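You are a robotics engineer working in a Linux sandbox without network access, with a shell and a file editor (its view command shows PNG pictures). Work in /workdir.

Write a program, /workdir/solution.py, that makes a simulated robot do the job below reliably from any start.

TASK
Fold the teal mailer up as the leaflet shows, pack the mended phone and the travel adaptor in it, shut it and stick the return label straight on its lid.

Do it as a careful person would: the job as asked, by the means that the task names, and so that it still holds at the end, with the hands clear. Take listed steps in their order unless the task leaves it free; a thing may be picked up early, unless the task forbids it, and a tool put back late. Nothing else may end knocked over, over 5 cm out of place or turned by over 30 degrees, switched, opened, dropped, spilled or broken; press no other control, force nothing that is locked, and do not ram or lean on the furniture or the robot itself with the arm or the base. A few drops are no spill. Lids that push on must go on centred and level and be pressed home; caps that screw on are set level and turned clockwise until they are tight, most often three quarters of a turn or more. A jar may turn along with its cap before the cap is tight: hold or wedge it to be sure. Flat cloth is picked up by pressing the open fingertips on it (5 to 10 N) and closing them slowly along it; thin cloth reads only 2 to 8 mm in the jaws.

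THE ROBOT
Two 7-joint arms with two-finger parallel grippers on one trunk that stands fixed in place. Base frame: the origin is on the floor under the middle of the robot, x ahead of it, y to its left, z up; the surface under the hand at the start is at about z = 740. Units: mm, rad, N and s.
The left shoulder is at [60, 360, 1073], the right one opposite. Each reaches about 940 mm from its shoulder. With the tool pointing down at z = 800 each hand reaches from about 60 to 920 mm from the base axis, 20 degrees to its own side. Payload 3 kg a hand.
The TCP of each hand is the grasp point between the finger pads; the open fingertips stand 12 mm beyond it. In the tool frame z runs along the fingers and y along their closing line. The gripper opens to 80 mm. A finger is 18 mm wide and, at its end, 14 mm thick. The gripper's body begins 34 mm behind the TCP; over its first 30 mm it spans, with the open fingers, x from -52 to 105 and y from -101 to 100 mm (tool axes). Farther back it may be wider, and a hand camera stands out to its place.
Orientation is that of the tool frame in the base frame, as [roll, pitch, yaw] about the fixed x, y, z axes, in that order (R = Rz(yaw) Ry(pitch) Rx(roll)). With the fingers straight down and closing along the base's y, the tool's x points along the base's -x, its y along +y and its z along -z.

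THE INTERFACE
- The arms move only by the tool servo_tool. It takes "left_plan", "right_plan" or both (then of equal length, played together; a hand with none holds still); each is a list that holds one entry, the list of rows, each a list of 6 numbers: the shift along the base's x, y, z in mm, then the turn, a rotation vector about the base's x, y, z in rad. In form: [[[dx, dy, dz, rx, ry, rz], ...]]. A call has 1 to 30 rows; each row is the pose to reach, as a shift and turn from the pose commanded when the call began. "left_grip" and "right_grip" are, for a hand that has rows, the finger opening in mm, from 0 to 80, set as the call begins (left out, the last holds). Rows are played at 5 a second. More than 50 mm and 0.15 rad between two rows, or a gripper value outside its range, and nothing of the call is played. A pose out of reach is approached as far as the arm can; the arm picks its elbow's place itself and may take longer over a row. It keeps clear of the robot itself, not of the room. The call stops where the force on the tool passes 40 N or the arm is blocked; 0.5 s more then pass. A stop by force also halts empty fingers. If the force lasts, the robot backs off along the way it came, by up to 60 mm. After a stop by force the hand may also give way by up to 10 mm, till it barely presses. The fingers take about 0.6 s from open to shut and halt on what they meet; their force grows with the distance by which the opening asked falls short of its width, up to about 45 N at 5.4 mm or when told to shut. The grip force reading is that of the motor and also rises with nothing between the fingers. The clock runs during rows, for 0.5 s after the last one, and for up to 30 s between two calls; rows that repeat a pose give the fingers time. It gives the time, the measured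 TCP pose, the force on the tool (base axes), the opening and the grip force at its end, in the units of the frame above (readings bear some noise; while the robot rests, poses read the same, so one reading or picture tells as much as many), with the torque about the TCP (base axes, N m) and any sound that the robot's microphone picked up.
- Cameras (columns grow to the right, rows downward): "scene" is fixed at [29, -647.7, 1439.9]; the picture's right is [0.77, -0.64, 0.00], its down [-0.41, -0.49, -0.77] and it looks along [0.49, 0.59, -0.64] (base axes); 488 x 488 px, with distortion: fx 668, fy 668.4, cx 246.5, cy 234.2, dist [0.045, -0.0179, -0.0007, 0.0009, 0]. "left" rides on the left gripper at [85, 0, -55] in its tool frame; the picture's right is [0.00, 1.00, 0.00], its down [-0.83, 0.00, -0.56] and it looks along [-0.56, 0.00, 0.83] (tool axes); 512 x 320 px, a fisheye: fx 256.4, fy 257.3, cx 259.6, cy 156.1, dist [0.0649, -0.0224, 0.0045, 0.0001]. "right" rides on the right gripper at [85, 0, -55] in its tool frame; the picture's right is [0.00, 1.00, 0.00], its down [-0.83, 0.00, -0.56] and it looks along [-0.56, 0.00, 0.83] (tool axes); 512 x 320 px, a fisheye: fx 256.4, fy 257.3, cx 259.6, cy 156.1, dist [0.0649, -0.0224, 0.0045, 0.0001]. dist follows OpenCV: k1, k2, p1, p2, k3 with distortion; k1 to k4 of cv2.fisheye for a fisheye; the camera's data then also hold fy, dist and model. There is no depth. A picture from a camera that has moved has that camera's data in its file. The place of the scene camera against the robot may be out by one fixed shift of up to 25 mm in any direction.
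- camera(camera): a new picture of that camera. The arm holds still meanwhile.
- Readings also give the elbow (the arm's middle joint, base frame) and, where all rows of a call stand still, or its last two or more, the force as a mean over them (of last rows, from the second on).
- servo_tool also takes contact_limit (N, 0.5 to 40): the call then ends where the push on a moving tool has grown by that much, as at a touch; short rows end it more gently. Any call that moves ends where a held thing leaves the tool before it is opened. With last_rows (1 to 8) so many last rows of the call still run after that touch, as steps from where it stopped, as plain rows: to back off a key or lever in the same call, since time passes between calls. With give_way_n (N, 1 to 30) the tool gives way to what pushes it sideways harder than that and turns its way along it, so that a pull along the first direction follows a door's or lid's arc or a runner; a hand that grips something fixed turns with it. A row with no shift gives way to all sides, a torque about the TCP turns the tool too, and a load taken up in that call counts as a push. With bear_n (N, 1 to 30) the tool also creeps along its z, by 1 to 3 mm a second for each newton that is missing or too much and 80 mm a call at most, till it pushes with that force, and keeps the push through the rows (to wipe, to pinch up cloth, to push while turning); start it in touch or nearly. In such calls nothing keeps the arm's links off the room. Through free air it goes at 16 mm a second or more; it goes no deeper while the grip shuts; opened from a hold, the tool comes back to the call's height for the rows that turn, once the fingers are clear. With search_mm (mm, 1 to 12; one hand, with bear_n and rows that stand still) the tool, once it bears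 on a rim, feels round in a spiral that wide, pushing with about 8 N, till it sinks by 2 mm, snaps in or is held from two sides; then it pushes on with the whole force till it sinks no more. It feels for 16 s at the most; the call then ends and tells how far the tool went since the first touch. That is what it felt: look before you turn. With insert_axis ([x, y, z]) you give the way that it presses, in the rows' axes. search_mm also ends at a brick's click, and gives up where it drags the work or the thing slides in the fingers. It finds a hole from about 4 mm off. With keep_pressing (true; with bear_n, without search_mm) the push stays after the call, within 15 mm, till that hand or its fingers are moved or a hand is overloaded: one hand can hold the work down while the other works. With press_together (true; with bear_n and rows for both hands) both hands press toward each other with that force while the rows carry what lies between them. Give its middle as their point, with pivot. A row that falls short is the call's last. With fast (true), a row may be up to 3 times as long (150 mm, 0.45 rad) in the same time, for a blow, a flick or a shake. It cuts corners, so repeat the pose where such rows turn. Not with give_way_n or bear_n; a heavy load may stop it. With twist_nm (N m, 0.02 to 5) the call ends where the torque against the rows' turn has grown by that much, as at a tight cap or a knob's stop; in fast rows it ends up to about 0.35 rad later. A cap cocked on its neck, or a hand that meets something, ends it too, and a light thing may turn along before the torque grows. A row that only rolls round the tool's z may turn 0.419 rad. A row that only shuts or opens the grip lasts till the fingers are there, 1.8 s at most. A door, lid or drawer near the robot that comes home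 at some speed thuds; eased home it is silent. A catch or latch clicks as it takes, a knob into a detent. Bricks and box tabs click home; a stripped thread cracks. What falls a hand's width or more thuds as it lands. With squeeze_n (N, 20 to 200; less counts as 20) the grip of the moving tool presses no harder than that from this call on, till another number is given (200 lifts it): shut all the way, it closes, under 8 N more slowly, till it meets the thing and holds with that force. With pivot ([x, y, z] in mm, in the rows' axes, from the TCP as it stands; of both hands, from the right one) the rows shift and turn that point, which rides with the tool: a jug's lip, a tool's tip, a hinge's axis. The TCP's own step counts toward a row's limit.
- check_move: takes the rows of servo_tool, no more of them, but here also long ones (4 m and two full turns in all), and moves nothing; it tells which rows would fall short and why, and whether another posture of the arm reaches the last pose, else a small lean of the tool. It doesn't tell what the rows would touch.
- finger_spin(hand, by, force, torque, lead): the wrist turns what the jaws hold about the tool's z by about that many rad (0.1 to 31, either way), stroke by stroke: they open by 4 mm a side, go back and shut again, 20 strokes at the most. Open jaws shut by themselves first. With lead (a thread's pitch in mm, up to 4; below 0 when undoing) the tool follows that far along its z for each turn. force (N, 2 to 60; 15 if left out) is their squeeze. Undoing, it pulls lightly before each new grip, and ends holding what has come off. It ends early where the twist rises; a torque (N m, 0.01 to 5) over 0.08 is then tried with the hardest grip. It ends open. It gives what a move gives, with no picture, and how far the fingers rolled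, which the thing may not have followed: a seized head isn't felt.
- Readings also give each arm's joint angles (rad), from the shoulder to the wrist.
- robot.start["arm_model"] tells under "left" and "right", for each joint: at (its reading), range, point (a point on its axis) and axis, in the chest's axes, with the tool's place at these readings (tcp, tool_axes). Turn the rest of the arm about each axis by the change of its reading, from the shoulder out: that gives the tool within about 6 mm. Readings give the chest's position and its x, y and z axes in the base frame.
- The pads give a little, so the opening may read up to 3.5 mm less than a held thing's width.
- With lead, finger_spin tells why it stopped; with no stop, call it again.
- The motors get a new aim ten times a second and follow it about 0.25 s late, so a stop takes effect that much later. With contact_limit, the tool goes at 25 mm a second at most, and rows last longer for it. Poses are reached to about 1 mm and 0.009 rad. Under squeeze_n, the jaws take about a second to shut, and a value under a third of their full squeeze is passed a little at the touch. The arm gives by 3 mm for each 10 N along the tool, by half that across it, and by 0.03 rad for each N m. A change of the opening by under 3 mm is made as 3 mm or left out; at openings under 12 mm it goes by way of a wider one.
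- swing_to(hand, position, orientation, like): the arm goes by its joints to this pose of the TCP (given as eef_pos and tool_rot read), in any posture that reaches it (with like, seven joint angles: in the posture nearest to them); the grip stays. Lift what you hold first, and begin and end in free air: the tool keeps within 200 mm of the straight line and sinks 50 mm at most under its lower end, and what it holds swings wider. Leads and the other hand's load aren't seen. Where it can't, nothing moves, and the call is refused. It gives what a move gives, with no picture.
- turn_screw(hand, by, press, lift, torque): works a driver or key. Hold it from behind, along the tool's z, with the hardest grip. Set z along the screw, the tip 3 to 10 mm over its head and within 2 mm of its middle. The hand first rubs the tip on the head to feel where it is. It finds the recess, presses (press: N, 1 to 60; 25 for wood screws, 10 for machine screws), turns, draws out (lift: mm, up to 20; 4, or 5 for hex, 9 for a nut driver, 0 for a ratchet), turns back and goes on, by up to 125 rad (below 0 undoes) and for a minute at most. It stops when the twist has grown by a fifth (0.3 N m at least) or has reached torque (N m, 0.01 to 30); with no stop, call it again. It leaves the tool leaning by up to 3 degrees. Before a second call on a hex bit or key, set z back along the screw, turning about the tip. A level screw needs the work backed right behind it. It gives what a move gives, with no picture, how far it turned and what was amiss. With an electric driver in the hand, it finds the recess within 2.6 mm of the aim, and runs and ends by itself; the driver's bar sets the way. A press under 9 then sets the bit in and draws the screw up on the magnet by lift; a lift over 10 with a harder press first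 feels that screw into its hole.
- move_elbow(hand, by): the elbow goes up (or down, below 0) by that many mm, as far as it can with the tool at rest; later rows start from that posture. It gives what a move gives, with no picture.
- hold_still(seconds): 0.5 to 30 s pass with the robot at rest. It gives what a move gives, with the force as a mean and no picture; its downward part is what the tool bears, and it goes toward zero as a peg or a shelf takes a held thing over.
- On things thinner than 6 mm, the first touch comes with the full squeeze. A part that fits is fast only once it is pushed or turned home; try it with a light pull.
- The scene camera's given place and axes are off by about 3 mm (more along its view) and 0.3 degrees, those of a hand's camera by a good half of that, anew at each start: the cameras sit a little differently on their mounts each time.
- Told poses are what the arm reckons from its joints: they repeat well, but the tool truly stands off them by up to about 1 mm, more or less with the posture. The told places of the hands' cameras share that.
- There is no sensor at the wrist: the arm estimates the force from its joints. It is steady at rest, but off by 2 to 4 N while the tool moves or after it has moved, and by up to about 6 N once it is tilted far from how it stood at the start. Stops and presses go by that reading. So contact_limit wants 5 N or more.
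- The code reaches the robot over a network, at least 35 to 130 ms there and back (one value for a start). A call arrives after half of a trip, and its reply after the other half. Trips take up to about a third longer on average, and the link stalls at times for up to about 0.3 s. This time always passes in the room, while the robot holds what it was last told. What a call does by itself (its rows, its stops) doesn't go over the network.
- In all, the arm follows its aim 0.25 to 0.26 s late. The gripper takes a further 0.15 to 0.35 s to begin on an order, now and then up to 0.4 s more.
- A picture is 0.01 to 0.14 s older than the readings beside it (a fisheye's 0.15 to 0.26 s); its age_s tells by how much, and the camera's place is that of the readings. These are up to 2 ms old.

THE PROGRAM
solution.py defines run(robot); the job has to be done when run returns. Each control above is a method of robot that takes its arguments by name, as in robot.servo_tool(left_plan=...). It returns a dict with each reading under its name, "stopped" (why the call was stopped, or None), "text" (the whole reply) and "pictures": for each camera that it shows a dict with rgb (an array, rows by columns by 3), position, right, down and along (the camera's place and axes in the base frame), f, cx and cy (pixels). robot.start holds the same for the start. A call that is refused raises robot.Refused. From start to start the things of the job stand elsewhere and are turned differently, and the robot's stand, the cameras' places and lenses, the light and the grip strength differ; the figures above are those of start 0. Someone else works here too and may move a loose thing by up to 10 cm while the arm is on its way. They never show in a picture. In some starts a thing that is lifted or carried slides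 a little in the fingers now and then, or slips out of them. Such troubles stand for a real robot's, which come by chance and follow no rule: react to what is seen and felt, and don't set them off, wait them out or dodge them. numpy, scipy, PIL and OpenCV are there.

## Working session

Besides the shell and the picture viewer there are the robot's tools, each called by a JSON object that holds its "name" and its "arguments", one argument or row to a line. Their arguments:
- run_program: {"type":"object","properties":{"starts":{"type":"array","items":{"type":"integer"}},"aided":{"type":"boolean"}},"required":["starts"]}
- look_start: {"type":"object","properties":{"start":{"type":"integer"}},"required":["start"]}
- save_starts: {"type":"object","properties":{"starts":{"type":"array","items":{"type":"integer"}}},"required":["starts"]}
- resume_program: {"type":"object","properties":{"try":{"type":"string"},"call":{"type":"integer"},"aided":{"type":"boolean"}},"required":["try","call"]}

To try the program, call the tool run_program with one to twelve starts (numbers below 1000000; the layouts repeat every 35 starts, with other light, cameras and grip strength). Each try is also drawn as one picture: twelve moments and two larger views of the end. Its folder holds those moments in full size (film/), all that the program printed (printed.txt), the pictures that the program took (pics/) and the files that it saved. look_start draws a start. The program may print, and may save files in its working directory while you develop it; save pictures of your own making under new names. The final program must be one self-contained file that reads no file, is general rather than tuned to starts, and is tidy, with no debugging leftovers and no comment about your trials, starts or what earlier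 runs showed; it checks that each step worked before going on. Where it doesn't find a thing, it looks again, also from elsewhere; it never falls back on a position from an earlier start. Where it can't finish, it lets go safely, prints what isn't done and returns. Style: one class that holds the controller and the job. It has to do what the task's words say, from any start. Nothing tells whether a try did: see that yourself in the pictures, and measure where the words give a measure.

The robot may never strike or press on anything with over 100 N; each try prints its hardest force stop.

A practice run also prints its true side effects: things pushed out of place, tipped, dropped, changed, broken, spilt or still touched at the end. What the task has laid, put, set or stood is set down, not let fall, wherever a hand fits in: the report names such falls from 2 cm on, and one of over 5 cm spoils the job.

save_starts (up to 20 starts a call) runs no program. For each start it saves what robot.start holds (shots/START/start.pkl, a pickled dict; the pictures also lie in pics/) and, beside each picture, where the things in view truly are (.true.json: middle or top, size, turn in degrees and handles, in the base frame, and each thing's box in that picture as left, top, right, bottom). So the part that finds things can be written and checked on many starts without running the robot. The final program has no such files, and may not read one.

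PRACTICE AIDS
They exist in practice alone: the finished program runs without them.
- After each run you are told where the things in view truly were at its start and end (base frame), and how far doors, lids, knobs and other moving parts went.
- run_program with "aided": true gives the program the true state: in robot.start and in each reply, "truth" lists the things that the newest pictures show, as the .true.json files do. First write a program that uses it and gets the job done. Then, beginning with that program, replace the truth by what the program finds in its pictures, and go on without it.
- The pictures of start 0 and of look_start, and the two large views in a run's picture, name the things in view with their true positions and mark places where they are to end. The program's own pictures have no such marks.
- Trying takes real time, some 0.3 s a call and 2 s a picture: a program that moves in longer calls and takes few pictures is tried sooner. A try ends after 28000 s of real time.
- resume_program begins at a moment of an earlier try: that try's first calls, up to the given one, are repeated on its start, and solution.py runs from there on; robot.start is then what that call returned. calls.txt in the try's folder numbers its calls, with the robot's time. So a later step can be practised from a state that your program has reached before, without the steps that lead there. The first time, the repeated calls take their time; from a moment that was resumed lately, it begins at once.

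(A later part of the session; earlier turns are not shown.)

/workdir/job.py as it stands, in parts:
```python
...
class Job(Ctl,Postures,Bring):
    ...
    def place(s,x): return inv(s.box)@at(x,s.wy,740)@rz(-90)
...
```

```bash
cd /workdir && cat ctl.py arms.py job.py mk.py
```

```text
import numpy as np, cv2, time
from scipy.spatial.transform import Rotation as Rot
np.set_printoptions(precision=1,suppress=True,linewidth=200)
D=np.pi/180
def V(*a): return np.array(a,float)
def at(x=0,y=0,z=0):
    T=np.eye(4); T[:3,3]=x,y,z; return T
def turn(v):
    T=np.eye(4); T[:3,:3]=Rot.from_rotvec(v).as_matrix(); return T
def rx(a): return turn([a*D,0,0])
def ry(a): return turn([0,a*D,0])
def rz(a): return turn([0,0,a*D])
inv=np.linalg.inv
DOWN=np.diag([-1.,1,-1,1])
def tool(cam,tilt=0): return rz(cam-180)@ry(tilt)@DOWN
def put(p,R,off=(0,0,12)): return at(*p)@R@at(*-V(*off))
def mirror(T,s): return np.diag([s,1,1,1.])@T@np.diag([1,s,1,1.])
def sind(a): return np.sin(a*D)
def cosd(a): return np.cos(a*D)
SH={'teal mailer ':'','front wall':'F','back wall':'B','left ':'l','right ':'r','front ear':'fe','back ear':'be','outer wall':'O','wall top':'T','inner wall':'I','lid wing':'W','tuck flap':'K','lid':'L'}
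LOG=[]
class Halt(Exception): pass
class Ctl:
    def __init__(s,robot):
        s.r=robot; s.last=robot.start; s.n=0; s.cmd={h:s.pose(h) for h in('left','right')}; s.box=at(0,0,740); s.th={}; s.local=type(robot).__name__=='Sim'
        s.model=robot.start.get('arm_model'); s.chest=at(*robot.start['chest position']); s.chest[:3,:3]=np.array(robot.start['chest axes']).T
        for t in robot.start.get('truth') or []: s.th[t['name']]=t
    def pose(s,h):
        T=at(*s.last[h+'_eef_pos']); T[:3,:3]=Rot.from_euler('xyz',s.last[h+'_tool_rot']).as_matrix(); return T
    def frame(s):
        m=s.th['teal mailer']; s.box=at(m['centre'][0],m['centre'][1],740)@rz(m['yaw'])
    def here(s,h): return inv(s.box)@s.cmd[h]
    def go(s,step=45,astep=8,grip={},hold=0,world=False,ease=True,**kw):
        T={h:kw.pop(h) for h in('left','right') if h in kw}
        T={h:[q if world else s.box@q for q in ([w] if isinstance(w,np.ndarray) else w)] for h,w in T.items()}
        for h in grip: T.setdefault(h,[s.cmd[h]])
        K=max(len(w) for w in T.values()); T={h:[s.cmd[h]]+w+[w[-1]]*(K-len(w)) for h,w in T.items()}
        d={h:[(b[:3,3]-a[:3,3],Rot.from_matrix(b[:3,:3]@a[:3,:3].T).as_rotvec()) for a,b in zip(w,w[1:])] for h,w in T.items()}
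        cost=np.max([[max(np.linalg.norm(p)/step,np.linalg.norm(v)/D/astep,1e-6) for p,v in w] for w in d.values()],0); cum=np.r_[0,np.cumsum(cost)]
        tail=[0.12,0.3,0.6] if ease and np.linalg.norm([w[-1][0] for w in d.values()],axis=1).max()/cost[-1]>12 else []
        left=np.r_[0,np.cumsum(tail)]; left=left[left<cum[-1]]; n=int(np.ceil(cum[-1]-left[-1]-1e-6)) or 1
        us=np.r_[np.linspace(0,cum[-1]-left[-1],n+1)[1:-1],cum[-1]-left[::-1]]; rows={h:[] for h in T}
        for u in us:
            k=min(np.searchsorted(cum,u,'right')-1,K-1); t=(u-cum[k])/cost[k]
            for h in T:
                Q=turn(d[h][k][1]*t)@T[h][k]; Q[:3,3]=T[h][k][:3,3]+d[h][k][0]*t; rows[h].append(Q)
        for h in T: rows[h]+=[rows[h][-1]]*hold
        N=len(us)+hold; i=0
        while i<N:
            m=min(N-i,20 if N-i>30 else 30); a={}
            rel=lambda h,Q:np.r_[Q[:3,3]-s.cmd[h][:3,3],Rot.from_matrix(Q[:3,:3]@s.cmd[h][:3,:3].T).as_rotvec()]
            while m>1 and max(np.linalg.norm(rel(h,Q)[3:]) for h in T for Q in rows[h][i:i+m])>2.9: m-=1
            for h in T:
                a[h+'_plan']=[[rel(h,Q).tolist() for Q in rows[h][i:i+m]]]
                if h in grip: a[h+'_grip']=grip[h]
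            s.last=s.r.servo_tool(**a,**kw); s.n+=1; i+=m
            LOG.append((s.n,{h:rows[h][i-m:i] for h in T},{k:v for k,v in s.last.items() if k not in('pictures','truth','text')}))
            short='out of reach' in s.last['text']
            for h in T: s.cmd[h]=s.pose(h) if s.last['stopped'] or short or 'bear_n' in kw else rows[h][i-1]
            ex=[l[:300] for l in s.last['text'].split('\n') if l and not l.startswith(('left_','right_','chest','clock','left joints allow','right joints allow','stops so'))]
            if ex: print('   #',s.n,ex)
            if short or s.last['stopped']:
                if short or 'contact_limit' not in kw: raise Halt(s.last['stopped'])
                break
        return s.last
    def swing(s,h,T,like):
        s.n+=1; s.last=s.r.swing_to(hand=h,position=T[:3,3].tolist(),orientation=Rot.from_matrix(T[:3,:3]).as_euler('xyz').tolist(),like=list(like)); s.cmd[h]=s.pose(h)
        LOG.append((s.n,{h:[]},{k:v for k,v in s.last.items() if k not in('pictures','truth','text')}))
        if s.last['stopped']: raise Halt(s.last['stopped'])
    def st(s,*hs,tag=''):
        R=s.box[:3,:3].T
        print(f'[{s.n}]',tag,*[x for h in hs for x in (h[0],'p',(inv(s.box)@s.pose(h))[:3,3],'e',R@(s.pose(h)-s.cmd[h])[:3,3],'F',R@s.last[h+'_ft_force'],'w',s.last[h+'_width'])])
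    def ang(s,*cams,tag=''):
        seen={}
        for c in cams or ['scene']:
            s.n+=1
            for t in s.r.camera(camera=c).get('truth') or []: seen[t['name']]=t
        s.th.update(seen); o=[]
        for n,t in sorted(seen.items()):
            if 'now' in t and abs(t['now'])>1.5:
                for a,b in SH.items(): n=n.replace(a,b)
                o.append(f"{n}={t['now']:.0f}")
        m=seen.get('teal mailer')
        if m: o+=['| base',str((inv(s.box)@np.r_[m['centre'],1])[:3]),f"yaw {m['yaw']:.1f} tilt {m['tilt']:.0f}"]
        if s.local: o+=['|',s.r.contacts()]; s.r.snap(tag)
        print(f'[{s.n}]',tag,' '.join(o))
SIDE={'left':-1,'right':1}; OTHER={'left':'right','right':'left'}
def between(a,b,t):
    T=turn(Rot.from_matrix(b[:3,:3]@a[:3,:3].T).as_rotvec()*t)@a; T[:3,3]=a[:3,3]+(b-a)[:3,3]*t; return T
def apart(a,b): return np.linalg.norm((a-b)[:3,3]),np.degrees(Rot.from_matrix(b[:3,:3]@a[:3,:3].T).magnitude())
class Postures:
    def links(s,h,Q):
        m=s.model[h]; T=np.tile(s.chest,(len(Q),1,1)); P=[]; A=[]; S=np.tile(np.eye(4),(len(Q),1,1))
        for q,q0,p,a in zip(Q.T,m['at'],np.array(m['point']),np.array(m['axis'])):
            P.append(T[:,:3,:3]@p+T[:,:3,3]); A.append(T[:,:3,:3]@a)
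            S[:,:3,:3]=Rot.from_rotvec(np.outer(q-q0,a)).as_matrix(); S[:,:3,3]=p-S[:,:3,:3]@p; T=T@S
        return T[:,:3,:3]@m['tcp']+T[:,:3,3],T[:,:3,:3]@np.array(m['tool_axes']).T,np.stack(P,1),np.stack(A,1)
    def track(s,h,Q,T,rounds):
        for i in range(rounds):
            p,R,P,A=s.links(h,Q); e=np.c_[(T[:3,3]-p)/400,Rot.from_matrix(T[:3,:3]@R.swapaxes(1,2)).as_rotvec()]
            J=np.concatenate([np.cross(A,p[:,None]-P)/400,A],2); d=(J@np.linalg.solve(J.swapaxes(1,2)@J+1e-3*np.eye(6),e[...,None]))[...,0]
            Q=Q+d*np.minimum(1,0.4/(np.abs(d).max(1,keepdims=True)+1e-9))
        return Q,np.linalg.norm(e,axis=1),P[:,3]
    def postures(s,h,path):
        low,high=np.array(s.model[h]['range']).T; now=np.array(s.last[h+'_joint angles']); rng=np.random.default_rng(0)
        Q=np.vstack([now,V(0.3,0.2,0.1,2.2,0,0.7,-0.7)+rng.normal(0,1,(150,7))*V(1,.6,1,.2,.9,.5,1.6)]); Q=s.track(h,Q,path[0],30)[0]
        Q=Q0=(Q-(low+high)/2+np.pi)%(2*np.pi)-np.pi+(low+high)/2; margin=np.full(len(Q),0.4); out=np.full(len(Q),330.)
        for a,b in zip(path[:1]+path,path):
            d,t=apart(a,b); n=int(max(d/40,t/8))+1
            for k in range(n):
                Q,miss,elbow=s.track(h,Q,between(a,b,(k+1)/n),3); room=np.minimum(Q-low-0.35*np.eye(7)[3],high-Q)
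                margin=np.minimum(margin,room.min(1)-20*np.maximum(miss-0.005,0)); y=-SIDE[h]*elbow[:,1]
                out=np.min([out,y,880-y,elbow[:,2]-850],0)
        score=margin+out/600-0.03*np.linalg.norm(Q0-now,axis=1); order=np.argsort(-score)
        s.note=f'{h} margin {margin[order[0]]:.2f} out {out[order[0]]:.0f} {np.round(Q0[order[0]],2).tolist()}'
        return Q0[order]
    def rise(s,h,z=950):
        if s.cmd[h][2,3]<z-1: s.move(h,at(0,0,z-s.cmd[h][2,3])@s.cmd[h],world=True)
    def reach(s,h,path,w=None,z=950):
        path=[s.box@T for T in path]; top=at(0,0,max(z-path[0][2,3],0))@path[0]; s.rise(h,z)
        s.swing(h,top,s.postures(h,[top]+path)[0]); print('   ',s.note); s.move(h,path[0],w,world=True)
FRONT=at(0,-51.5,1.5)@rz(180)
def panel(C,x,a,r,cam,lean=0): return C@rx(a)@at(x,r,0)@rx(-90)@ry(lean)@tool(cam)
def tipped(b): return at(0,51.5,1.5)@rx(-b)@at(0,-51.5,-1.5)
SWING=[(10,84,2),(20,78,2),(32,68,3),(45,57,3),(58,46,4),(70,36,4),(82,26,4),(95,15,4),(108,5,4)]
PRESS=[(118,1,14),(128,0,22),(139,0,29)]
class Job(Ctl,Postures,Bring):
    edge=380; wy=100; verbose=False
    def A(s,tag='',cam='scene'):
        if s.local or s.verbose: s.ang(cam,tag=str(tag)+' '+' '.join(f"{h[0]}F{np.linalg.norm(s.last[h+'_ft_force']):.0f}w{s.last[h+'_width']:.0f}" for h in SIDE))
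    def move(s,h,T,w=None,**kw): return s.go(**{h:T},grip={} if w is None else {h:w},**kw)
    def jaws(s,h,w,hold=3): return s.go(grip={h:w},hold=hold)
    def up(s,h,dz,w=None): s.move(h,at(0,0,dz)@s.here(h),w)
    def back(s,h,d,w=None): s.move(h,s.here(h)@at(0,0,-d),w)
    def home(s,h): s.reach(h,[inv(s.box)@at(540,-SIDE[h]*300+s.wy/2,980)@tool(180)])
    def sense(s,cam='scene'): s.ang(cam,tag='sense'); s.frame()
    def setup(s):
        s.edge,s.wy=397,68; s.frame(); P=lambda n:at(*s.th[n]['centre'][:2],740)@rz(s.th[n]['yaw'])
        s.things={'feeder':(P('return label')@at(0,39,0),V(60,72),True),'phone':(P('mended phone'),V(29,60),False),'adaptor':(P('travel adaptor'),V(21,23),False)}
        for k in range(4):
            if np.abs(s.box-at(s.edge+79,s.wy,740)@rz(-90)).max()>0.05: s.slide(*s.stroke()); s.A('slid')
        s.home('right')
    def pin(s,h,x,y,R,off=(-9,0,12),force=16,near=False):
        P=lambda z:put((x,y,z),R,off)
        if near: s.move(h,[at(0,0,14)@s.here(h),P(9)],step=30)
        else: s.reach(h,[P(9)],0)
        free=s.last[h+'_ft_force'][2]; s.move(h,P(-1.5),step=3); s.move(h,P(-1.5-np.clip((force-s.last[h+'_ft_force'][2]+free)/3,0,5)),step=1.5); s.A('pinned')
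    def front(s):
        h='right'; s.pin('left',-70,10,tool(0,30)); G=lambda a:panel(FRONT,-50,a,52.5,180); R=G(45).copy(); R[:3,3]=0
        under=lambda u,z:put((FRONT@V(-50,62.5+u,z,1))[:3],R,(0,22,-10))
        s.reach(h,[under(45,60),under(45,-7),G(45),G(115)],44); s.move(h,[under(45,-7),under(2,-7)],step=20)
        s.move(h,G(45),step=10); s.jaws(h,0); s.A('shut'); s.home('left')
        s.move(h,[G(a) for a in range(49,125,5)],astep=6); s.A("bent"); s.move(h,[G(a) for a in range(120,79,-10)])
        d=at(0,50,0); s.move(h,d@G(80)); s.box=s.box@d
        s.move(h,[G(73),G(66)]); s.jaws(h,30); s.back(h,60); s.A('free'); s.home(h)
    def wall(s,side,a,x=62,lean=15): return mirror(panel(FRONT,x,a,46,0,lean),-side)
    def hold_front(s,h,G,then=[]):
        out=at(0,-14,0)
        s.reach(h,[at(0,0,50)@out@G,G]+then,66); s.move(h,[at(0,0,-4)@out@G],step=20); s.A('round')
        s.move(h,[at(0,0,-2)@out@G,at(0,0,-1)@G],0,step=5,hold=2); s.A('held')
    def drop_front(s,h):
        G=s.here(h); s.jaws(h,22,1); s.move(h,[at(0,-26,0)@G],step=8); s.jaws(h,50,1); s.move(h,at(0,-26,50)@G); s.sense()
    def place(s,x): return inv(s.box)@at(x,s.wy,740)@rz(-90)
    def rear(s):
        h='left'; G=lambda b,a,y=0,z=-2:at(0,y,z)@tipped(b)@s.wall(-1,a); P=s.place(max(s.edge-30,430))
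        s.hold_front(h,s.wall(-1,88),[P@G(*w) for w in SWING+PRESS[:2]]); s.move(h,P@G(0,84,0,0),step=25); s.box=s.box@P; s.A('carried')
        s.pin('right',45,195,tool(0,-20),(9,0,12),20)
        for k in range(0,9,3): s.move(h,[G(*w) for w in SWING[k:k+3]],step=12,astep=6); s.A(SWING[k+2])
        s.up('right',20); T=s.here('right'); s.move('right',[at(60,30,10)@T,at(140,30,100)@T]); s.home('right'); s.A('alone')
        for w in PRESS: s.move(h,G(*w),step=12,astep=6); s.A(w)
        s.box=s.box@at(0,25,0); s.move(h,[G(130,4),G(115,12),G(100,20),G(85,29,0,2),G(72,36,0,5)],step=20); s.A('eased')
        P=s.place(max(s.edge+100,520)); s.move(h,[P@G(b,90-0.75*b,0,5) for b in range(72,-1,-12)]+[P@G(0,92,0,-1)],step=25); s.box=s.box@P; s.A('down')
    side=1
    def tip(s,p,lean,cam=180,yaw=0): return mirror(put(p[:3],rz(yaw)@ry(lean)@tool(cam)),s.side)
    def ears(s):
        h='right'; fe=lambda a,z=42:s.tip((84.9+42*cosd(a),-51.5+42*sind(a),z),35,0,-20)
        be=lambda a,B=70:s.tip(at(0,51.5,1.5)@rx(B)@V(84.9+42*cosd(a),31,42*sind(a),1),35,0,-20-0.3*max(a,0))
        s.reach(h,[fe(-40,90),fe(-40),fe(118),be(-55),be(130)],0); s.move(h,fe(-40),step=25)
        s.move(h,[fe(a) for a in range(-30,121,15)],step=12); s.A('front ear')
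        s.move(h,[fe(90),fe(60),fe(45),at(45,20,0)@fe(45),at(40,10,0)@be(-55),be(-55)],step=20); s.A('behind')
        s.move(h,[be(a) for a in range(-30,136,15)],step=12); s.A('back ear')
        s.move(h,[be(90),be(60),be(40),at(40,0,20)@be(40)],step=20); s.A('ears')
    def inner(s,x,z,lean,w,y=0): return mirror(put((x,y,z),ry(lean)@tool(270),(0,w/2,12)),s.side)
    def roll(s):
        h,o='right','left'; G=s.here(o); T=lambda x,y,z,lean=40:s.tip((x,y,z),lean,0,-90); N=s.inner
        s.reach(h,[T(208,-70,70),T(205,-20,30),T(101,-30,46),N(95,104,25,64),N(48,26,0,48)],z=900); s.go(**{h:T(208,-70,32),o:at(0,15,62)@G},step=15); s.A('tilted')
        s.move(h,[T(208,-15,30),T(206,-15,42)],step=15); s.A('under')
        s.go(**{h:T(203,-30,48),o:G},step=15); s.A('level')
        s.move(h,[T(175,-30,46),T(150,-30,39),T(132,-30,37),T(116,-30,43),T(101,-30,46)],step=12); s.A('upright')
        s.move(h,[T(106,-30,70),T(100,-30,95),N(88,100,20,0,-10),N(95,96,25,0)],step=15); s.A('raised')
        s.move(h,N(95,104,25,64),step=20); s.jaws(h,64); s.A('open')
        s.move(h,[N(76,98,25,64),N(63,88,25,64),N(57,74,25,64)],step=10); s.A('over')
        s.move(h,[N(48,62,25,64),N(43,50,20,64)],step=7); s.A('backed')
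        s.move(h,[N(45,38,10,56),N(48,26,0,48)],52,step=5); s.A('down')
    def pinch(s):
        h='right'; T=s.tip
        for w,x in((40,74),(30,78),(22,81),(16,84),(0,85)): s.move(h,T((x,0,26),0,270),w,step=4,hold=2); s.A(w)
STAGES=['setup','front','rear','ears','roll','pinch']
"""python3 mk.py first last [run]  : builds solution.py for stages first..last (state from that run's folder)"""
import sys,glob,pickle,base64
first,last=sys.argv[1:3]; src=''.join(open(f).read() for f in('ctl.py','arms.py','bring.py','job.py')); state=None
if len(sys.argv)>3:
    d=glob.glob(f'runs/{int(sys.argv[3]):03d}_*')[0]; raw=open(f'{d}/{first}.pkl','rb').read(); state=base64.b64encode(raw).decode()
    print('resume',d.split('/')[1],'call',pickle.loads(raw)['n'])
open('solution.py','w').write(src+f'''
import pickle,base64,traceback
STATE={state!r}
def run(robot):
    b=Job(robot); b.verbose=True
    if STATE: b.__dict__.update(pickle.loads(base64.b64decode(STATE)))
    try:
        for k in range(STAGES.index({first!r}),len(STAGES)+1):
            name=STAGES[k] if k<len(STAGES) else 'end'
            pickle.dump({{n:v for n,v in b.__dict__.items() if n not in('r','last')}},open(name+'.pkl','wb'))
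            if k>STAGES.index({last!r}): break
            print('==',name,b.n,round(b.last['clock'])); getattr(b,name)()
    except Halt as e: print('HALT',e,[l for l in traceback.format_exc().split('\\n') if 'line' in l][1][-30:]); b.st('left','right'); b.ang('scene')
    finally: pickle.dump(LOG,open('log.pkl','wb'))
''')
```

```bash
cd /workdir && python3 - <<'E'
s=open('job.py').read()
s=s.replace("P=s.place(max(s.edge+100,520));","s.wy=130; P=s.place(max(s.edge+100,520));")
s=s.replace("T(116,-30,43),T(101,-30,46)],step=12)","T(116,-30,43),T(104,-30,46)],step=12)")
open('job.py','w').write(s)
E
python3 mk.py rear pinch 42
```

```text
resume 042_start33 call 38
```

{"name": "resume_program", "arguments": {
  "try": "042_start33",
  "call": 38,
  "aided": true
}}

```text
start 33: the program crashed; ended at 101 s after 36 calls; force stops 0; side effects: ret box front is still touched; picture: runs/047_start33/film.png
truly, at the start (base frame, mm): teal mailer middle [545.0, 33.0, 741.0], turned -99.0 degrees; mended phone middle [655.0, 378.0, 748.0], turned 86.0 degrees; teal mailer inside top [549.0, 32.0, 743.0], turned -99.0 degrees; travel adaptor middle [496.0, 517.0, 751.0], turned 148.0 degrees; return label middle [546.0, -275.0, 815.0], turned -81.0 degrees; label feeder middle [596.0, -267.0, 777.0], turned -81.0 degrees; teal mailer right lid wing middle [692.0, -92.0, 741.0], turned to 0.0 degrees (shut 90.0, open 0.0); teal mailer right back ear middle [609.0, -86.0, 741.0], turned to 0.0 degrees (shut 90.0, open 0.0); teal mailer right wall top middle [521.0, -120.0, 741.0], turned to -0.0 degrees (shut 90.0, open 0.0); teal mailer right outer wall middle [526.0, -86.0, 741.0], turned to -0.0 degrees (shut 90.0, open 0.0); teal mailer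 right inner wall middle [516.0, -154.0, 741.0], turned to -0.0 degrees (shut 90.0, open 0.0); teal mailer lid middle [707.0, 7.0, 741.0], turned to -0.0 degrees (shut 90.0, open 0.0); teal mailer left inner wall middle [574.0, 219.0, 741.0], turned to -0.0 degrees (shut 90.0, open 0.0); teal mailer back wall middle [627.0, 20.0, 741.0], turned to -0.0 degrees (shut 90.0, open 0.0); teal mailer left wall top middle [569.0, 186.0, 741.0], turned to -0.0 degrees (shut 90.0, open 0.0); teal mailer tuck flap middle [784.0, -5.0, 741.0], turned to -0.0 degrees (shut 90.0, open 0.0)
truly, at the end (base frame, mm): teal mailer middle [521.0, 128.0, 741.0], turned -90.0 degrees; mended phone middle [655.0, 378.0, 748.0], turned 86.0 degrees; teal mailer inside top [525.0, 128.0, 743.0], turned -90.0 degrees; travel adaptor middle [496.0, 517.0, 751.0], turned 148.0 degrees; return label middle [546.0, -275.0, 815.0], turned -81.0 degrees; teal mailer left front ear middle [470.0, 235.0, 772.0], turned to 1.1 degrees (shut 90.0, open 0.0); teal mailer front wall middle [470.0, 128.0, 773.0], turned to 91.5 degrees (shut 90.0, open 0.0); teal mailer left outer wall middle [521.0, 248.0, 742.0], turned to 0.2 degrees (shut 90.0, open 0.0); teal mailer left wall top middle [520.0, 283.0, 742.0], turned to 0.0 degrees (shut 90.0, open 0.0); teal mailer left back ear middle [586.0, 236.0, 768.0], turned to 0.1 degrees (shut 90.0, open 0.0); teal mailer back wall middle [588.0, 128.0, 769.0], turned to 61.6 degrees (shut 90.0, open 0.0); teal mailer left inner wall middle [520.0, 317.0, 742.0], turned to -0.0 degrees (shut 90.0, open 0.0); teal mailer left lid wing middle [625.0, 228.0, 841.0], turned to 1.2 degrees (shut 90.0, open 0.0); teal mailer right front ear middle [471.0,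 20.0, 772.0], turned to -0.6 degrees (shut 90.0, open 0.0); teal mailer lid middle [626.0, 128.0, 841.0], turned to 0.4 degrees (shut 90.0, open 0.0); teal mailer right outer wall middle [522.0, 8.0, 742.0], turned to 0.2 degrees (shut 90.0, open 0.0)
truly, parts that move: teal mailer right lid wing turns from 90 (shut) to 0 (open) degrees: 0 at the start, 0 to 0.1 on the way, 0.1 at the end; teal mailer right back ear turns from 90 (shut) to 0 (open) degrees: 0 at the start, 0 to 0.8 on the way, 0.8 at the end; teal mailer right wall top turns from 90 (shut) to 0 (open) degrees: -0 at the start, -0.1 to -0 on the way, -0.1 at the end; teal mailer right outer wall turns from 90 (shut) to 0 (open) degrees: -0 at the start, -0.6 to 0.2 on the way, 0.2 at the end; teal mailer right inner wall turns from 90 (shut) to 0 (open) degrees: -0 at the start, -0.1 to -0 on the way, -0.1 at the end; teal mailer lid turns from 90 (shut) to 0 (open) degrees: -0 at the start, -0 to 10.8 on the way, 0.4 at the end; teal mailer left inner wall turns from 90 (shut) to 0 (open) degrees: -0 at the start, -0 to -0 on the way, -0 at the end; teal mailer back wall turns from 90 (shut) to 0 (open) degrees: -0 at the start, -1.4 to 137.6 on the way, 61.6 at the end
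3 rF1w30 F=88 | base [2. 0. 2.] yaw -90.0 tilt 0
[46] carried lF7w3 rF1w30 F=83 | base [1. 2. 2.] yaw -90.0 tilt 0
    right margin 0.40 out 330 [-0.25, 0.7, 0.92, 1.8, -0.35, 0.72, -0.83]
[51] pinned lF6w3 rF19w0 F=84 | base [1. 1. 2.] yaw -90.0 tilt 1
[53] (32, 68, 3) lF9w3 rF16w0 B=12 F=80 L=11 | base [ 1.  9. 33.] yaw -90.0 tilt 23
[55] (70, 36, 4) lF7w3 rF15w0 B=67 F=41 | base [ 1. 37. 49.] yaw -90.0 tilt 67
   # 56 ['the right forearm leant on something, up to 17 N']
[57] (108, 5, 4) lF10w3 rF16w0 B=105 F=10 | base [ 1. 71. 52.] yaw -91.0 tilt 105
    right margin 0.40 out 330 [-0.63, -0.07, 0.82, 2.38, 0.07, 0.81, 0.14]
[63] alone lF9w3 rF1w0 B=105 F=10 | base [ 3. 73. 51.] yaw -90.0 tilt 105
[65] (118, 1, 14) lF7w3 rF1w0 B=119 | base [ 2. 87. 47.] yaw -90.0 tilt 119
[67] (128, 0, 22) lF4w3 rF2w0 B=129 | base [  2. 102.  42.] yaw -90.0 tilt 130
[69] (139, 0, 29) lF7w3 rF0w0 B=138 F=-2 L=6 | base [  1. 115.  39.] yaw -90.0 tilt 143
[71] eased lF2w3 rF0w0 B=78 F=30 | base [ 2. 29. 52.] yaw -90.0 tilt 78
[73] down lF14w3 rF2w0 B=62 F=92 | base [2. 1. 1.] yaw -90.0 tilt 0
== ears 73 100
Traceback (most recent call last):
  File "solution.py", line 254, in run
    print('==',name,b.n,round(b.last['clock'])); getattr(b,name)()
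                                                 ~~~~~~~~~~~~~~~^^
  File "solution.py", line 222, in ears
    s.reach(h,[fe(-40,90),fe(-40),fe(118),be(-55),be(130)],0); s.move(h,fe(-40),step=25)
    ~~~~~~~^^^^^^^^^^^^^^^^^^^^^^^^^^^^^^^^^^^^^^^^^^^^^^^^^^
  File "solution.py", line 121, in reach
    s.swing(h,top,s.postures(h,[top]+path)[0]); print('   ',s.note); s.move(h,path[0],w,world=True)
    ~~~~~~~^^^^^^^^^^^^^^^^^^^^^^^^^^^^^^^^^^^
  File "solution.py", line 67, in swing
    s.n+=1; s.last=s.r.swing_to(hand=h,position=T[:3,3].tolist(),orientation=Rot.from_matrix(T[:3,:3]).as_euler('xyz').tolist(),like=list(like)); s.cmd[h]=s.pose(h)
                   ~~~~~~~~~~~~^^^^^^^^^^^^^^^^^^^^^^^^^^^^^^^^^^^^^^^^^^^^^^^^^^^^^^^^^^^^^^^^^^^^^^^^^^^^^^^^^^^^^^^^^^^^^^^^^^^^^^^^^^^^^^^^^
Refused: it found no way there; nothing moved
```

View /workdir/runs/047_start33/film.png

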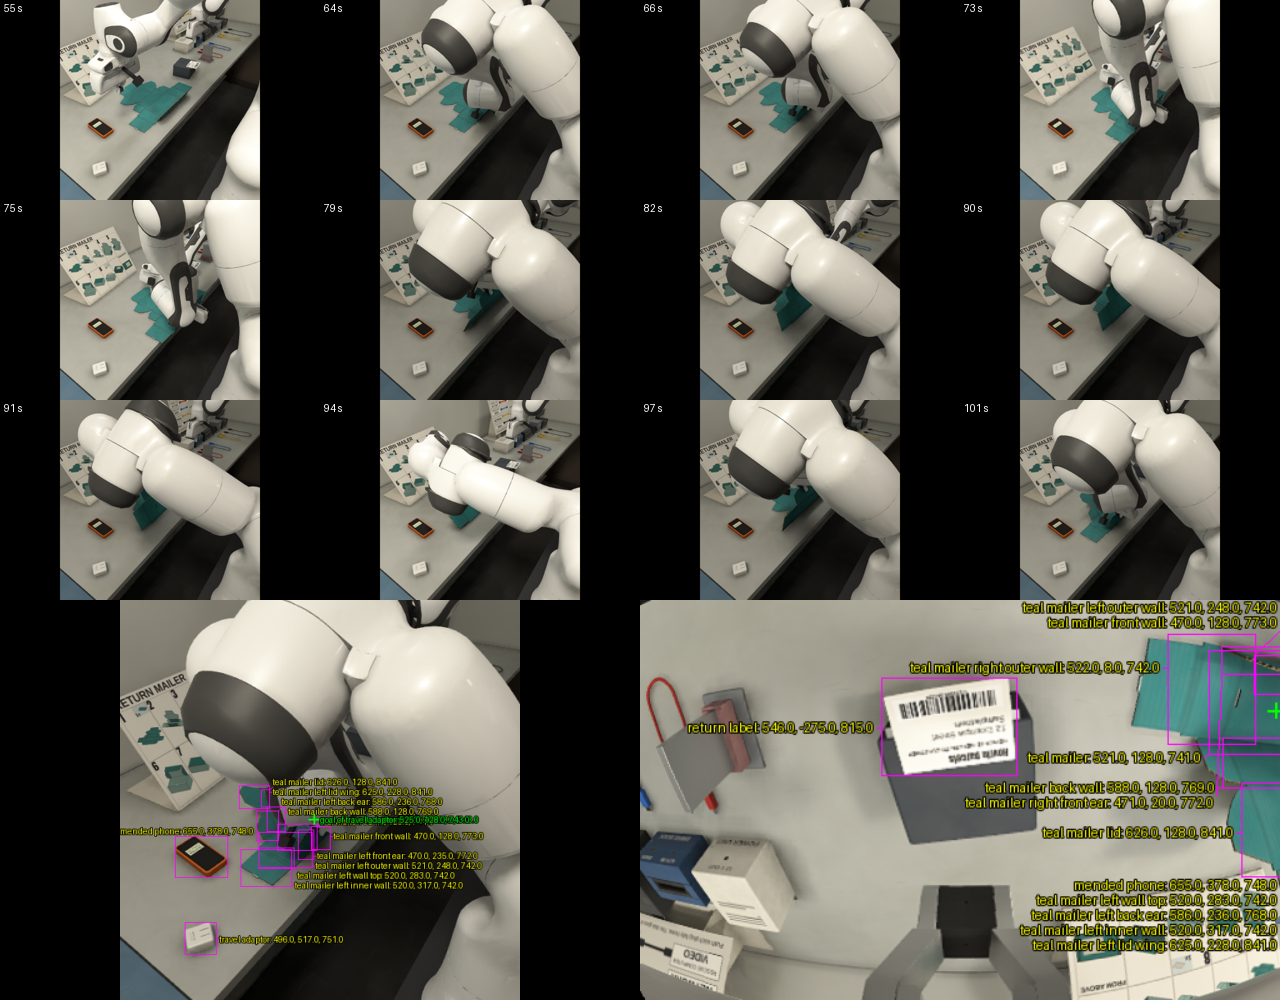

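```bash
cd /workdir && cat g1.py jl.py kin.py; cat runs/047_start33/printed.txt | head -20; ls runs/047_start33 runs/047_start33/film
```

```text
import sys,glob,pickle
from sim import *
np.set_printoptions(precision=1,suppress=True,linewidth=200)
st=pickle.load(open('shots/33/start.pkl','rb')); A=Arms(st)
L=pickle.load(open(glob.glob(f'runs/{int(sys.argv[1]):03d}_*')[0]+'/log.pkl','rb'))
for n,rows,r in L:
    if n>=int(sys.argv[2]):
        C={h:caps(A.a[h],np.array(r[h+'_joint angles'])) for h in A.a}
        g=sorted((round(segd(a,b,c,d)-rr-t),'UFWBLPCT'[i]+'UFWBLPCT'[j]) for i,(a,b,rr) in enumerate(C['left']) for j,(c,d,t) in enumerate(C['right']))
        print(n,g[:4],'lel',np.array(r['left_elbow']),'rel',np.array(r['right_elbow']),'lw',C['left'][1][1],'rw',C['right'][1][1])
import sys,glob,pickle,numpy as np
np.set_printoptions(precision=2,suppress=True,linewidth=200)
L=pickle.load(open(glob.glob(f'runs/{int(sys.argv[1]):03d}_*')[0]+'/log.pkl','rb')); a,b=(int(x) for x in (sys.argv[2:4] or (0,9999)))
for n,rows,r in L:
    if a<=n<=b:
        for h in rows: print(n,h[0],len(rows[h]),np.round(r[h+'_eef_pos']).astype(int),np.array(r[h+'_joint angles']),round(r['clock']))
class Arm:
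    def __init__(s,start,h):
        m=start['arm_model'][h]; s.h=h; c=np.array(start['chest position']); A=np.array(start['chest axes']).T
        s.q0=np.array(m['at']); s.lo,s.hi=np.array(m['range']).T
        s.pt=np.array(m['point'])@A.T+c; ax=np.array(m['axis'])@A.T; s.ax=ax/np.linalg.norm(ax,axis=1)[:,None]
        s.tcp=A@np.array(m['tcp'])+c; s.R0=Rot.from_matrix(A@np.array(m['tool_axes']).T).as_matrix()
        s.K=[np.array([[0,-a[2],a[1]],[a[2],0,-a[0]],[-a[1],a[0],0]]) for a in s.ax]; s.K2=[k@k for k in s.K]
    def fk(s,q):
        R=np.eye(3); t=np.zeros(3); P=np.empty((7,3)); A=np.empty((7,3)); d=q-s.q0; sn=np.sin(d); cs=1-np.cos(d)
        for i in range(7):
            P[i]=R@s.pt[i]+t; A[i]=R@s.ax[i]
            R=R@(np.eye(3)+sn[i]*s.K[i]+cs[i]*s.K2[i]); t=P[i]-R@s.pt[i]
        return R@s.tcp+t,R@s.R0,P,A
    def ik(s,p,R,q,n=60,bias=0.0,ref=None):
        q=np.array(q,float); mid=(s.lo+s.hi)/2 if ref is None else ref; span=(s.hi-s.lo)/2
        for i in range(n):
            p1,R1,P,A=s.fk(q); E=R@R1.T
            w=np.array([E[2,1]-E[1,2],E[0,2]-E[2,0],E[1,0]-E[0,1]])/2; sn=np.linalg.norm(w); an=np.arctan2(sn,(np.trace(E)-1)/2)
            e=np.r_[(p-p1)/400,w*an/max(sn,1e-9)]; er=np.linalg.norm(e)
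            if er<1e-3 and (bias==0 or i>=n-10): break
            J=np.vstack([np.cross(A,p1-P).T/400,A.T]); Ji=J.T@np.linalg.inv(J@J.T+2e-3*np.eye(6))
            dq=Ji@e
            if bias and i<n-10:
                u=(q-mid)/span; dq+=(np.eye(7)-Ji@J)@(-bias*(0.3*u+u**5))
            q=np.clip(q+dq*min(1,0.4/np.abs(dq).max()),s.lo+0.02,s.hi-0.02)
        return q,er
    def margin(s,q): return np.minimum(q-s.lo,s.hi-q).min()
    def sols(s,p,R,n=24,seed=0):
        rng=np.random.default_rng(seed); out=[]
        for k in range(n):
            q=s.q0+rng.normal(0,1,7)*np.array([.6,.4,.6,.3,1.2,.6,1.8])
            q,er=s.ik(p,R,np.clip(q,s.lo,s.hi),n=70,bias=0.5)
            if er<2e-3 and all(np.abs(q-o).max()>0.5 for o in out): out.append(q)
        return sorted(out,key=lambda q:-s.margin(q))
== rear 38 56
    left margin 0.35 out 330 [-1.3, 0.64, 1.69, 2.57, -0.71, 0.64, -0.62]
[42] round lF1w66 rF0w30 F=63 | base [3. 1. 2.] yaw -90.0 tilt 0
[44] held lF8w3 rF1w30 F=88 | base [2. 0. 2.] yaw -90.0 tilt 0
[46] carried lF7w3 rF1w30 F=83 | base [1. 2. 2.] yaw -90.0 tilt 0
    right margin 0.40 out 330 [-0.25, 0.7, 0.92, 1.8, -0.35, 0.72, -0.83]
[51] pinned lF6w3 rF19w0 F=84 | base [1. 1. 2.] yaw -90.0 tilt 1
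[53] (32, 68, 3) lF9w3 rF16w0 B=12 F=80 L=11 | base [ 1.  9. 33.] yaw -90.0 tilt 23
[55] (70, 36, 4) lF7w3 rF15w0 B=67 F=41 | base [ 1. 37. 49.] yaw -90.0 tilt 67
   # 56 ['the right forearm leant on something, up to 17 N']
[57] (108, 5, 4) lF10w3 rF16w0 B=105 F=10 | base [ 1. 71. 52.] yaw -91.0 tilt 105
    right margin 0.40 out 330 [-0.63, -0.07, 0.82, 2.38, 0.07, 0.81, 0.14]
[63] alone lF9w3 rF1w0 B=105 F=10 | base [ 3. 73. 51.] yaw -90.0 tilt 105
[65] (118, 1, 14) lF7w3 rF1w0 B=119 | base [ 2. 87. 47.] yaw -90.0 tilt 119
[67] (128, 0, 22) lF4w3 rF2w0 B=129 | base [  2. 102.  42.] yaw -90.0 tilt 130
[69] (139, 0, 29) lF7w3 rF0w0 B=138 F=-2 L=6 | base [  1. 115.  39.] yaw -90.0 tilt 143
[71] eased lF2w3 rF0w0 B=78 F=30 | base [ 2. 29. 52.] yaw -90.0 tilt 78
[73] down lF14w3 rF2w0 B=62 F=92 | base [2. 1. 1.] yaw -90.0 tilt 0
== ears 73 100
Traceback (most recent call last):
runs/047_start33:
calls.txt
ears.pkl
film
film.png
log.pkl
pics
printed.txt
rear.pkl
solution.py

runs/047_start33/film:
00_55s.png
01_64s.png
02_66s.png
03_73s.png
04_75s.png
05_79s.png
06_82s.png
07_90s.png
08_91s.png
09_94s.png
10_97s.png
11_101s.png
```

```bash
cd /workdir && python3 g1.py 47 50 | cut -c1-200; python3 g1.py 46 50 | cut -c1-100 | head -8
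```

```text
50 [(123, 'PP'), (163, 'PL'), (173, 'TP'), (177, 'LP')] lel [ 266.   378.9 1325.9] rel [ 365.  -326.  1185.1] lw [384.7 261.8 970.4] rw [560.3 -99.2 930.5]
52 [(112, 'PP'), (135, 'PL'), (154, 'TP'), (161, 'LP')] lel [ 246.1  486.7 1310. ] rel [ 364.9 -326.  1184.1] lw [ 385.3  250.5 1028.9] rw [ 562.3 -100.1  930.4]
54 [(108, 'PL'), (120, 'PP'), (125, 'PW'), (127, 'TP')] lel [ 255.   503.1 1293.2] rel [ 364.9 -326.  1184.1] lw [ 456.7  245.  1076. ] rw [ 562.5 -100.9  929.9]
56 [(90, 'PL'), (103, 'TP'), (109, 'LW'), (110, 'TL')] lel [ 300.   486.9 1255.1] rel [ 365.  -326.9 1184. ] lw [ 551.2  240.6 1080.7] rw [ 562.8 -100.9  930.9]
58 [(85, 'PL'), (98, 'TP'), (106, 'PP'), (107, 'LW')] lel [ 300.   487.9 1253.9] rel [ 362.9 -329.2 1192.3] lw [ 551.1  240.4 1080.7] rw [ 559.8 -101.2  939.8]
59 [(221, 'LP'), (221, 'PT'), (222, 'LL'), (224, 'PP')] lel [ 299.9  487.  1253.9] rel [ 315.9 -421.1 1265.8] lw [ 551.2  240.6 1079.9] rw [ 577.4 -224.2 1047.9]
60 [(218, 'LP'), (221, 'PT'), (222, 'LT'), (230, 'LL')] lel [ 299.9  487.  1253.9] rel [ 286.1 -425.  1300. ] lw [ 551.2  240.6 1079.9] rw [ 577.3 -223.9 1129.5]
61 [(278, 'LP'), (289, 'PP'), (298, 'WP'), (302, 'CP')] lel [ 299.9  487.  1253.9] rel [ 123. -331. 1392.] lw [ 551.2  240.6 1079.9] rw [ 453.8 -278.9 1186.8]
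62 [(278, 'LP'), (289, 'PP'), (298, 'WP'), (302, 'CP')] lel [ 300.1  488.  1253.8] rel [ 122.  -329.9 1391.9] lw [ 551.2  240.6 1079.9] rw [ 452.2 -278.4 1186.5]
64 [(288, 'LP'), (288, 'PP'), (298, 'BP'), (309, 'WP')] lel [ 326.2  473.  1225.2] rel [ 121.1 -330.  1392. ] lw [ 599.6  238.8 1066.6] rw [ 452.  -278.3 1187. ]
66 [(292, 'PP'), (303, 'BP'), (306, 'LP'), (326, 'CP')] lel [ 355.   447.1 1184.1] rel [ 121.1 -330.  1392. ] lw [ 656.9  237.1 1046.6] rw [ 452.4 -279.2 1186.5]
68 [(304, 'PP'), (322, 'BP'), (331, 'LP'), (346, 'TP')] lel [ 380.9  398.  1123. ] rel [ 121.1 -330.  1392. ] lw [ 720.9  235.5 1012.4] rw [ 452.1 -278.7 1187.1]
70 [(275, 'LP'), (290, 'WP'), (293, 'PP'), (301, 'CP')] lel [ 266.9  496.9 1285.1] rel [ 121.1 -330.  1392. ] lw [ 487.   242.5 1082.9] rw [ 452.1 -278.7 1187.1]
72 [(358, 'WP'), (361, 'LP'), (386, 'PP'), (398, 'CP')] lel [ 269.1  488.  1289.1] rel [ 121.1 -330.  1392. ] lw [420.4 310.1 973.4] rw [ 452.1 -278.7 1187.1]
50 [(108, 'PP'), (151, 'PL'), (164, 'LP'), (164, 'TP')] lel [ 261.   361.9 1329.9] rel [ 364.  -324.
52 [(94, 'PP'), (119, 'PL'), (143, 'TP'), (144, 'PW')] lel [ 253.9  467.1 1312. ] rel [ 364.1 -323.1
54 [(89, 'PL'), (102, 'PP'), (105, 'PW'), (113, 'TP')] lel [ 263.9  482.1 1296.9] rel [ 364.1 -323.1
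56 [(69, 'PL'), (86, 'LW'), (87, 'TP'), (90, 'LL')] lel [ 308.2  467.  1256.9] rel [ 364.1 -323.1 11
58 [(64, 'PL'), (82, 'TP'), (84, 'LW'), (86, 'LL')] lel [ 308.   469.  1256.1] rel [ 363.2 -328.9 11
59 [(199, 'LP'), (200, 'LL'), (200, 'PT'), (203, 'PP')] lel [ 308.1  468.  1256. ] rel [ 316.9 -420.
60 [(194, 'LP'), (199, 'LT'), (200, 'PT'), (206, 'LL')] lel [ 308.1  468.  1256. ] rel [ 285.  -420.
61 [(255, 'LP'), (269, 'PP'), (270, 'WP'), (279, 'BP')] lel [ 308.1  468.  1256. ] rel [ 121.9 -331.
```

View /workdir/runs/047_start33/film/05_79s.png

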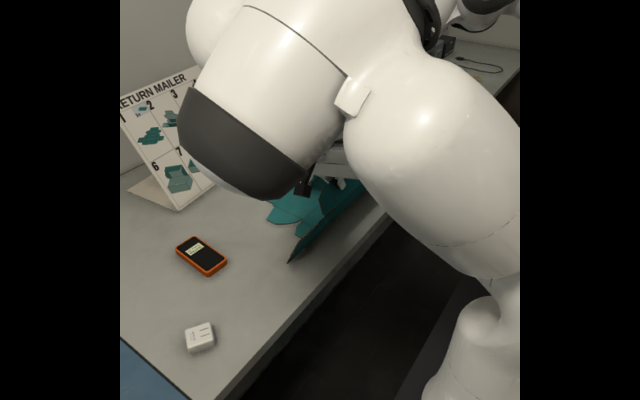

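```bash
cd /workdir && grep -c leant runs/046_start33/printed.txt; tail -3 runs/047_start33/calls.txt | cut -c1-400; python3 jl.py 47 61 73
```

```text
0
71 97.0 s camera
72 100.1 s servo_tool
73 100.2 s camera
61 r 0 [ 540 -266  980] [-0.63 -0.07  0.82  2.38  0.07  0.81  0.14] 89
62 r 1 [ 540 -266  980] [-0.63 -0.07  0.82  2.39  0.08  0.81  0.13] 90
64 l 3 [566 129 873] [-0.66  0.96  1.12  1.86 -0.42  1.21 -0.87] 91
66 l 3 [595 130 858] [-0.52  1.08  1.04  1.59 -0.36  1.43 -0.89] 92
68 l 3 [624 130 839] [-0.33  1.26  0.95  1.18 -0.3   1.74 -0.91] 94
70 l 10 [489 130 888] [-0.91  0.76  1.3   2.29 -0.49  0.89 -0.79] 97
72 l 12 [470 192 789] [-0.82  0.67  0.93  2.52 -0.92  0.34 -0.68] 100
```

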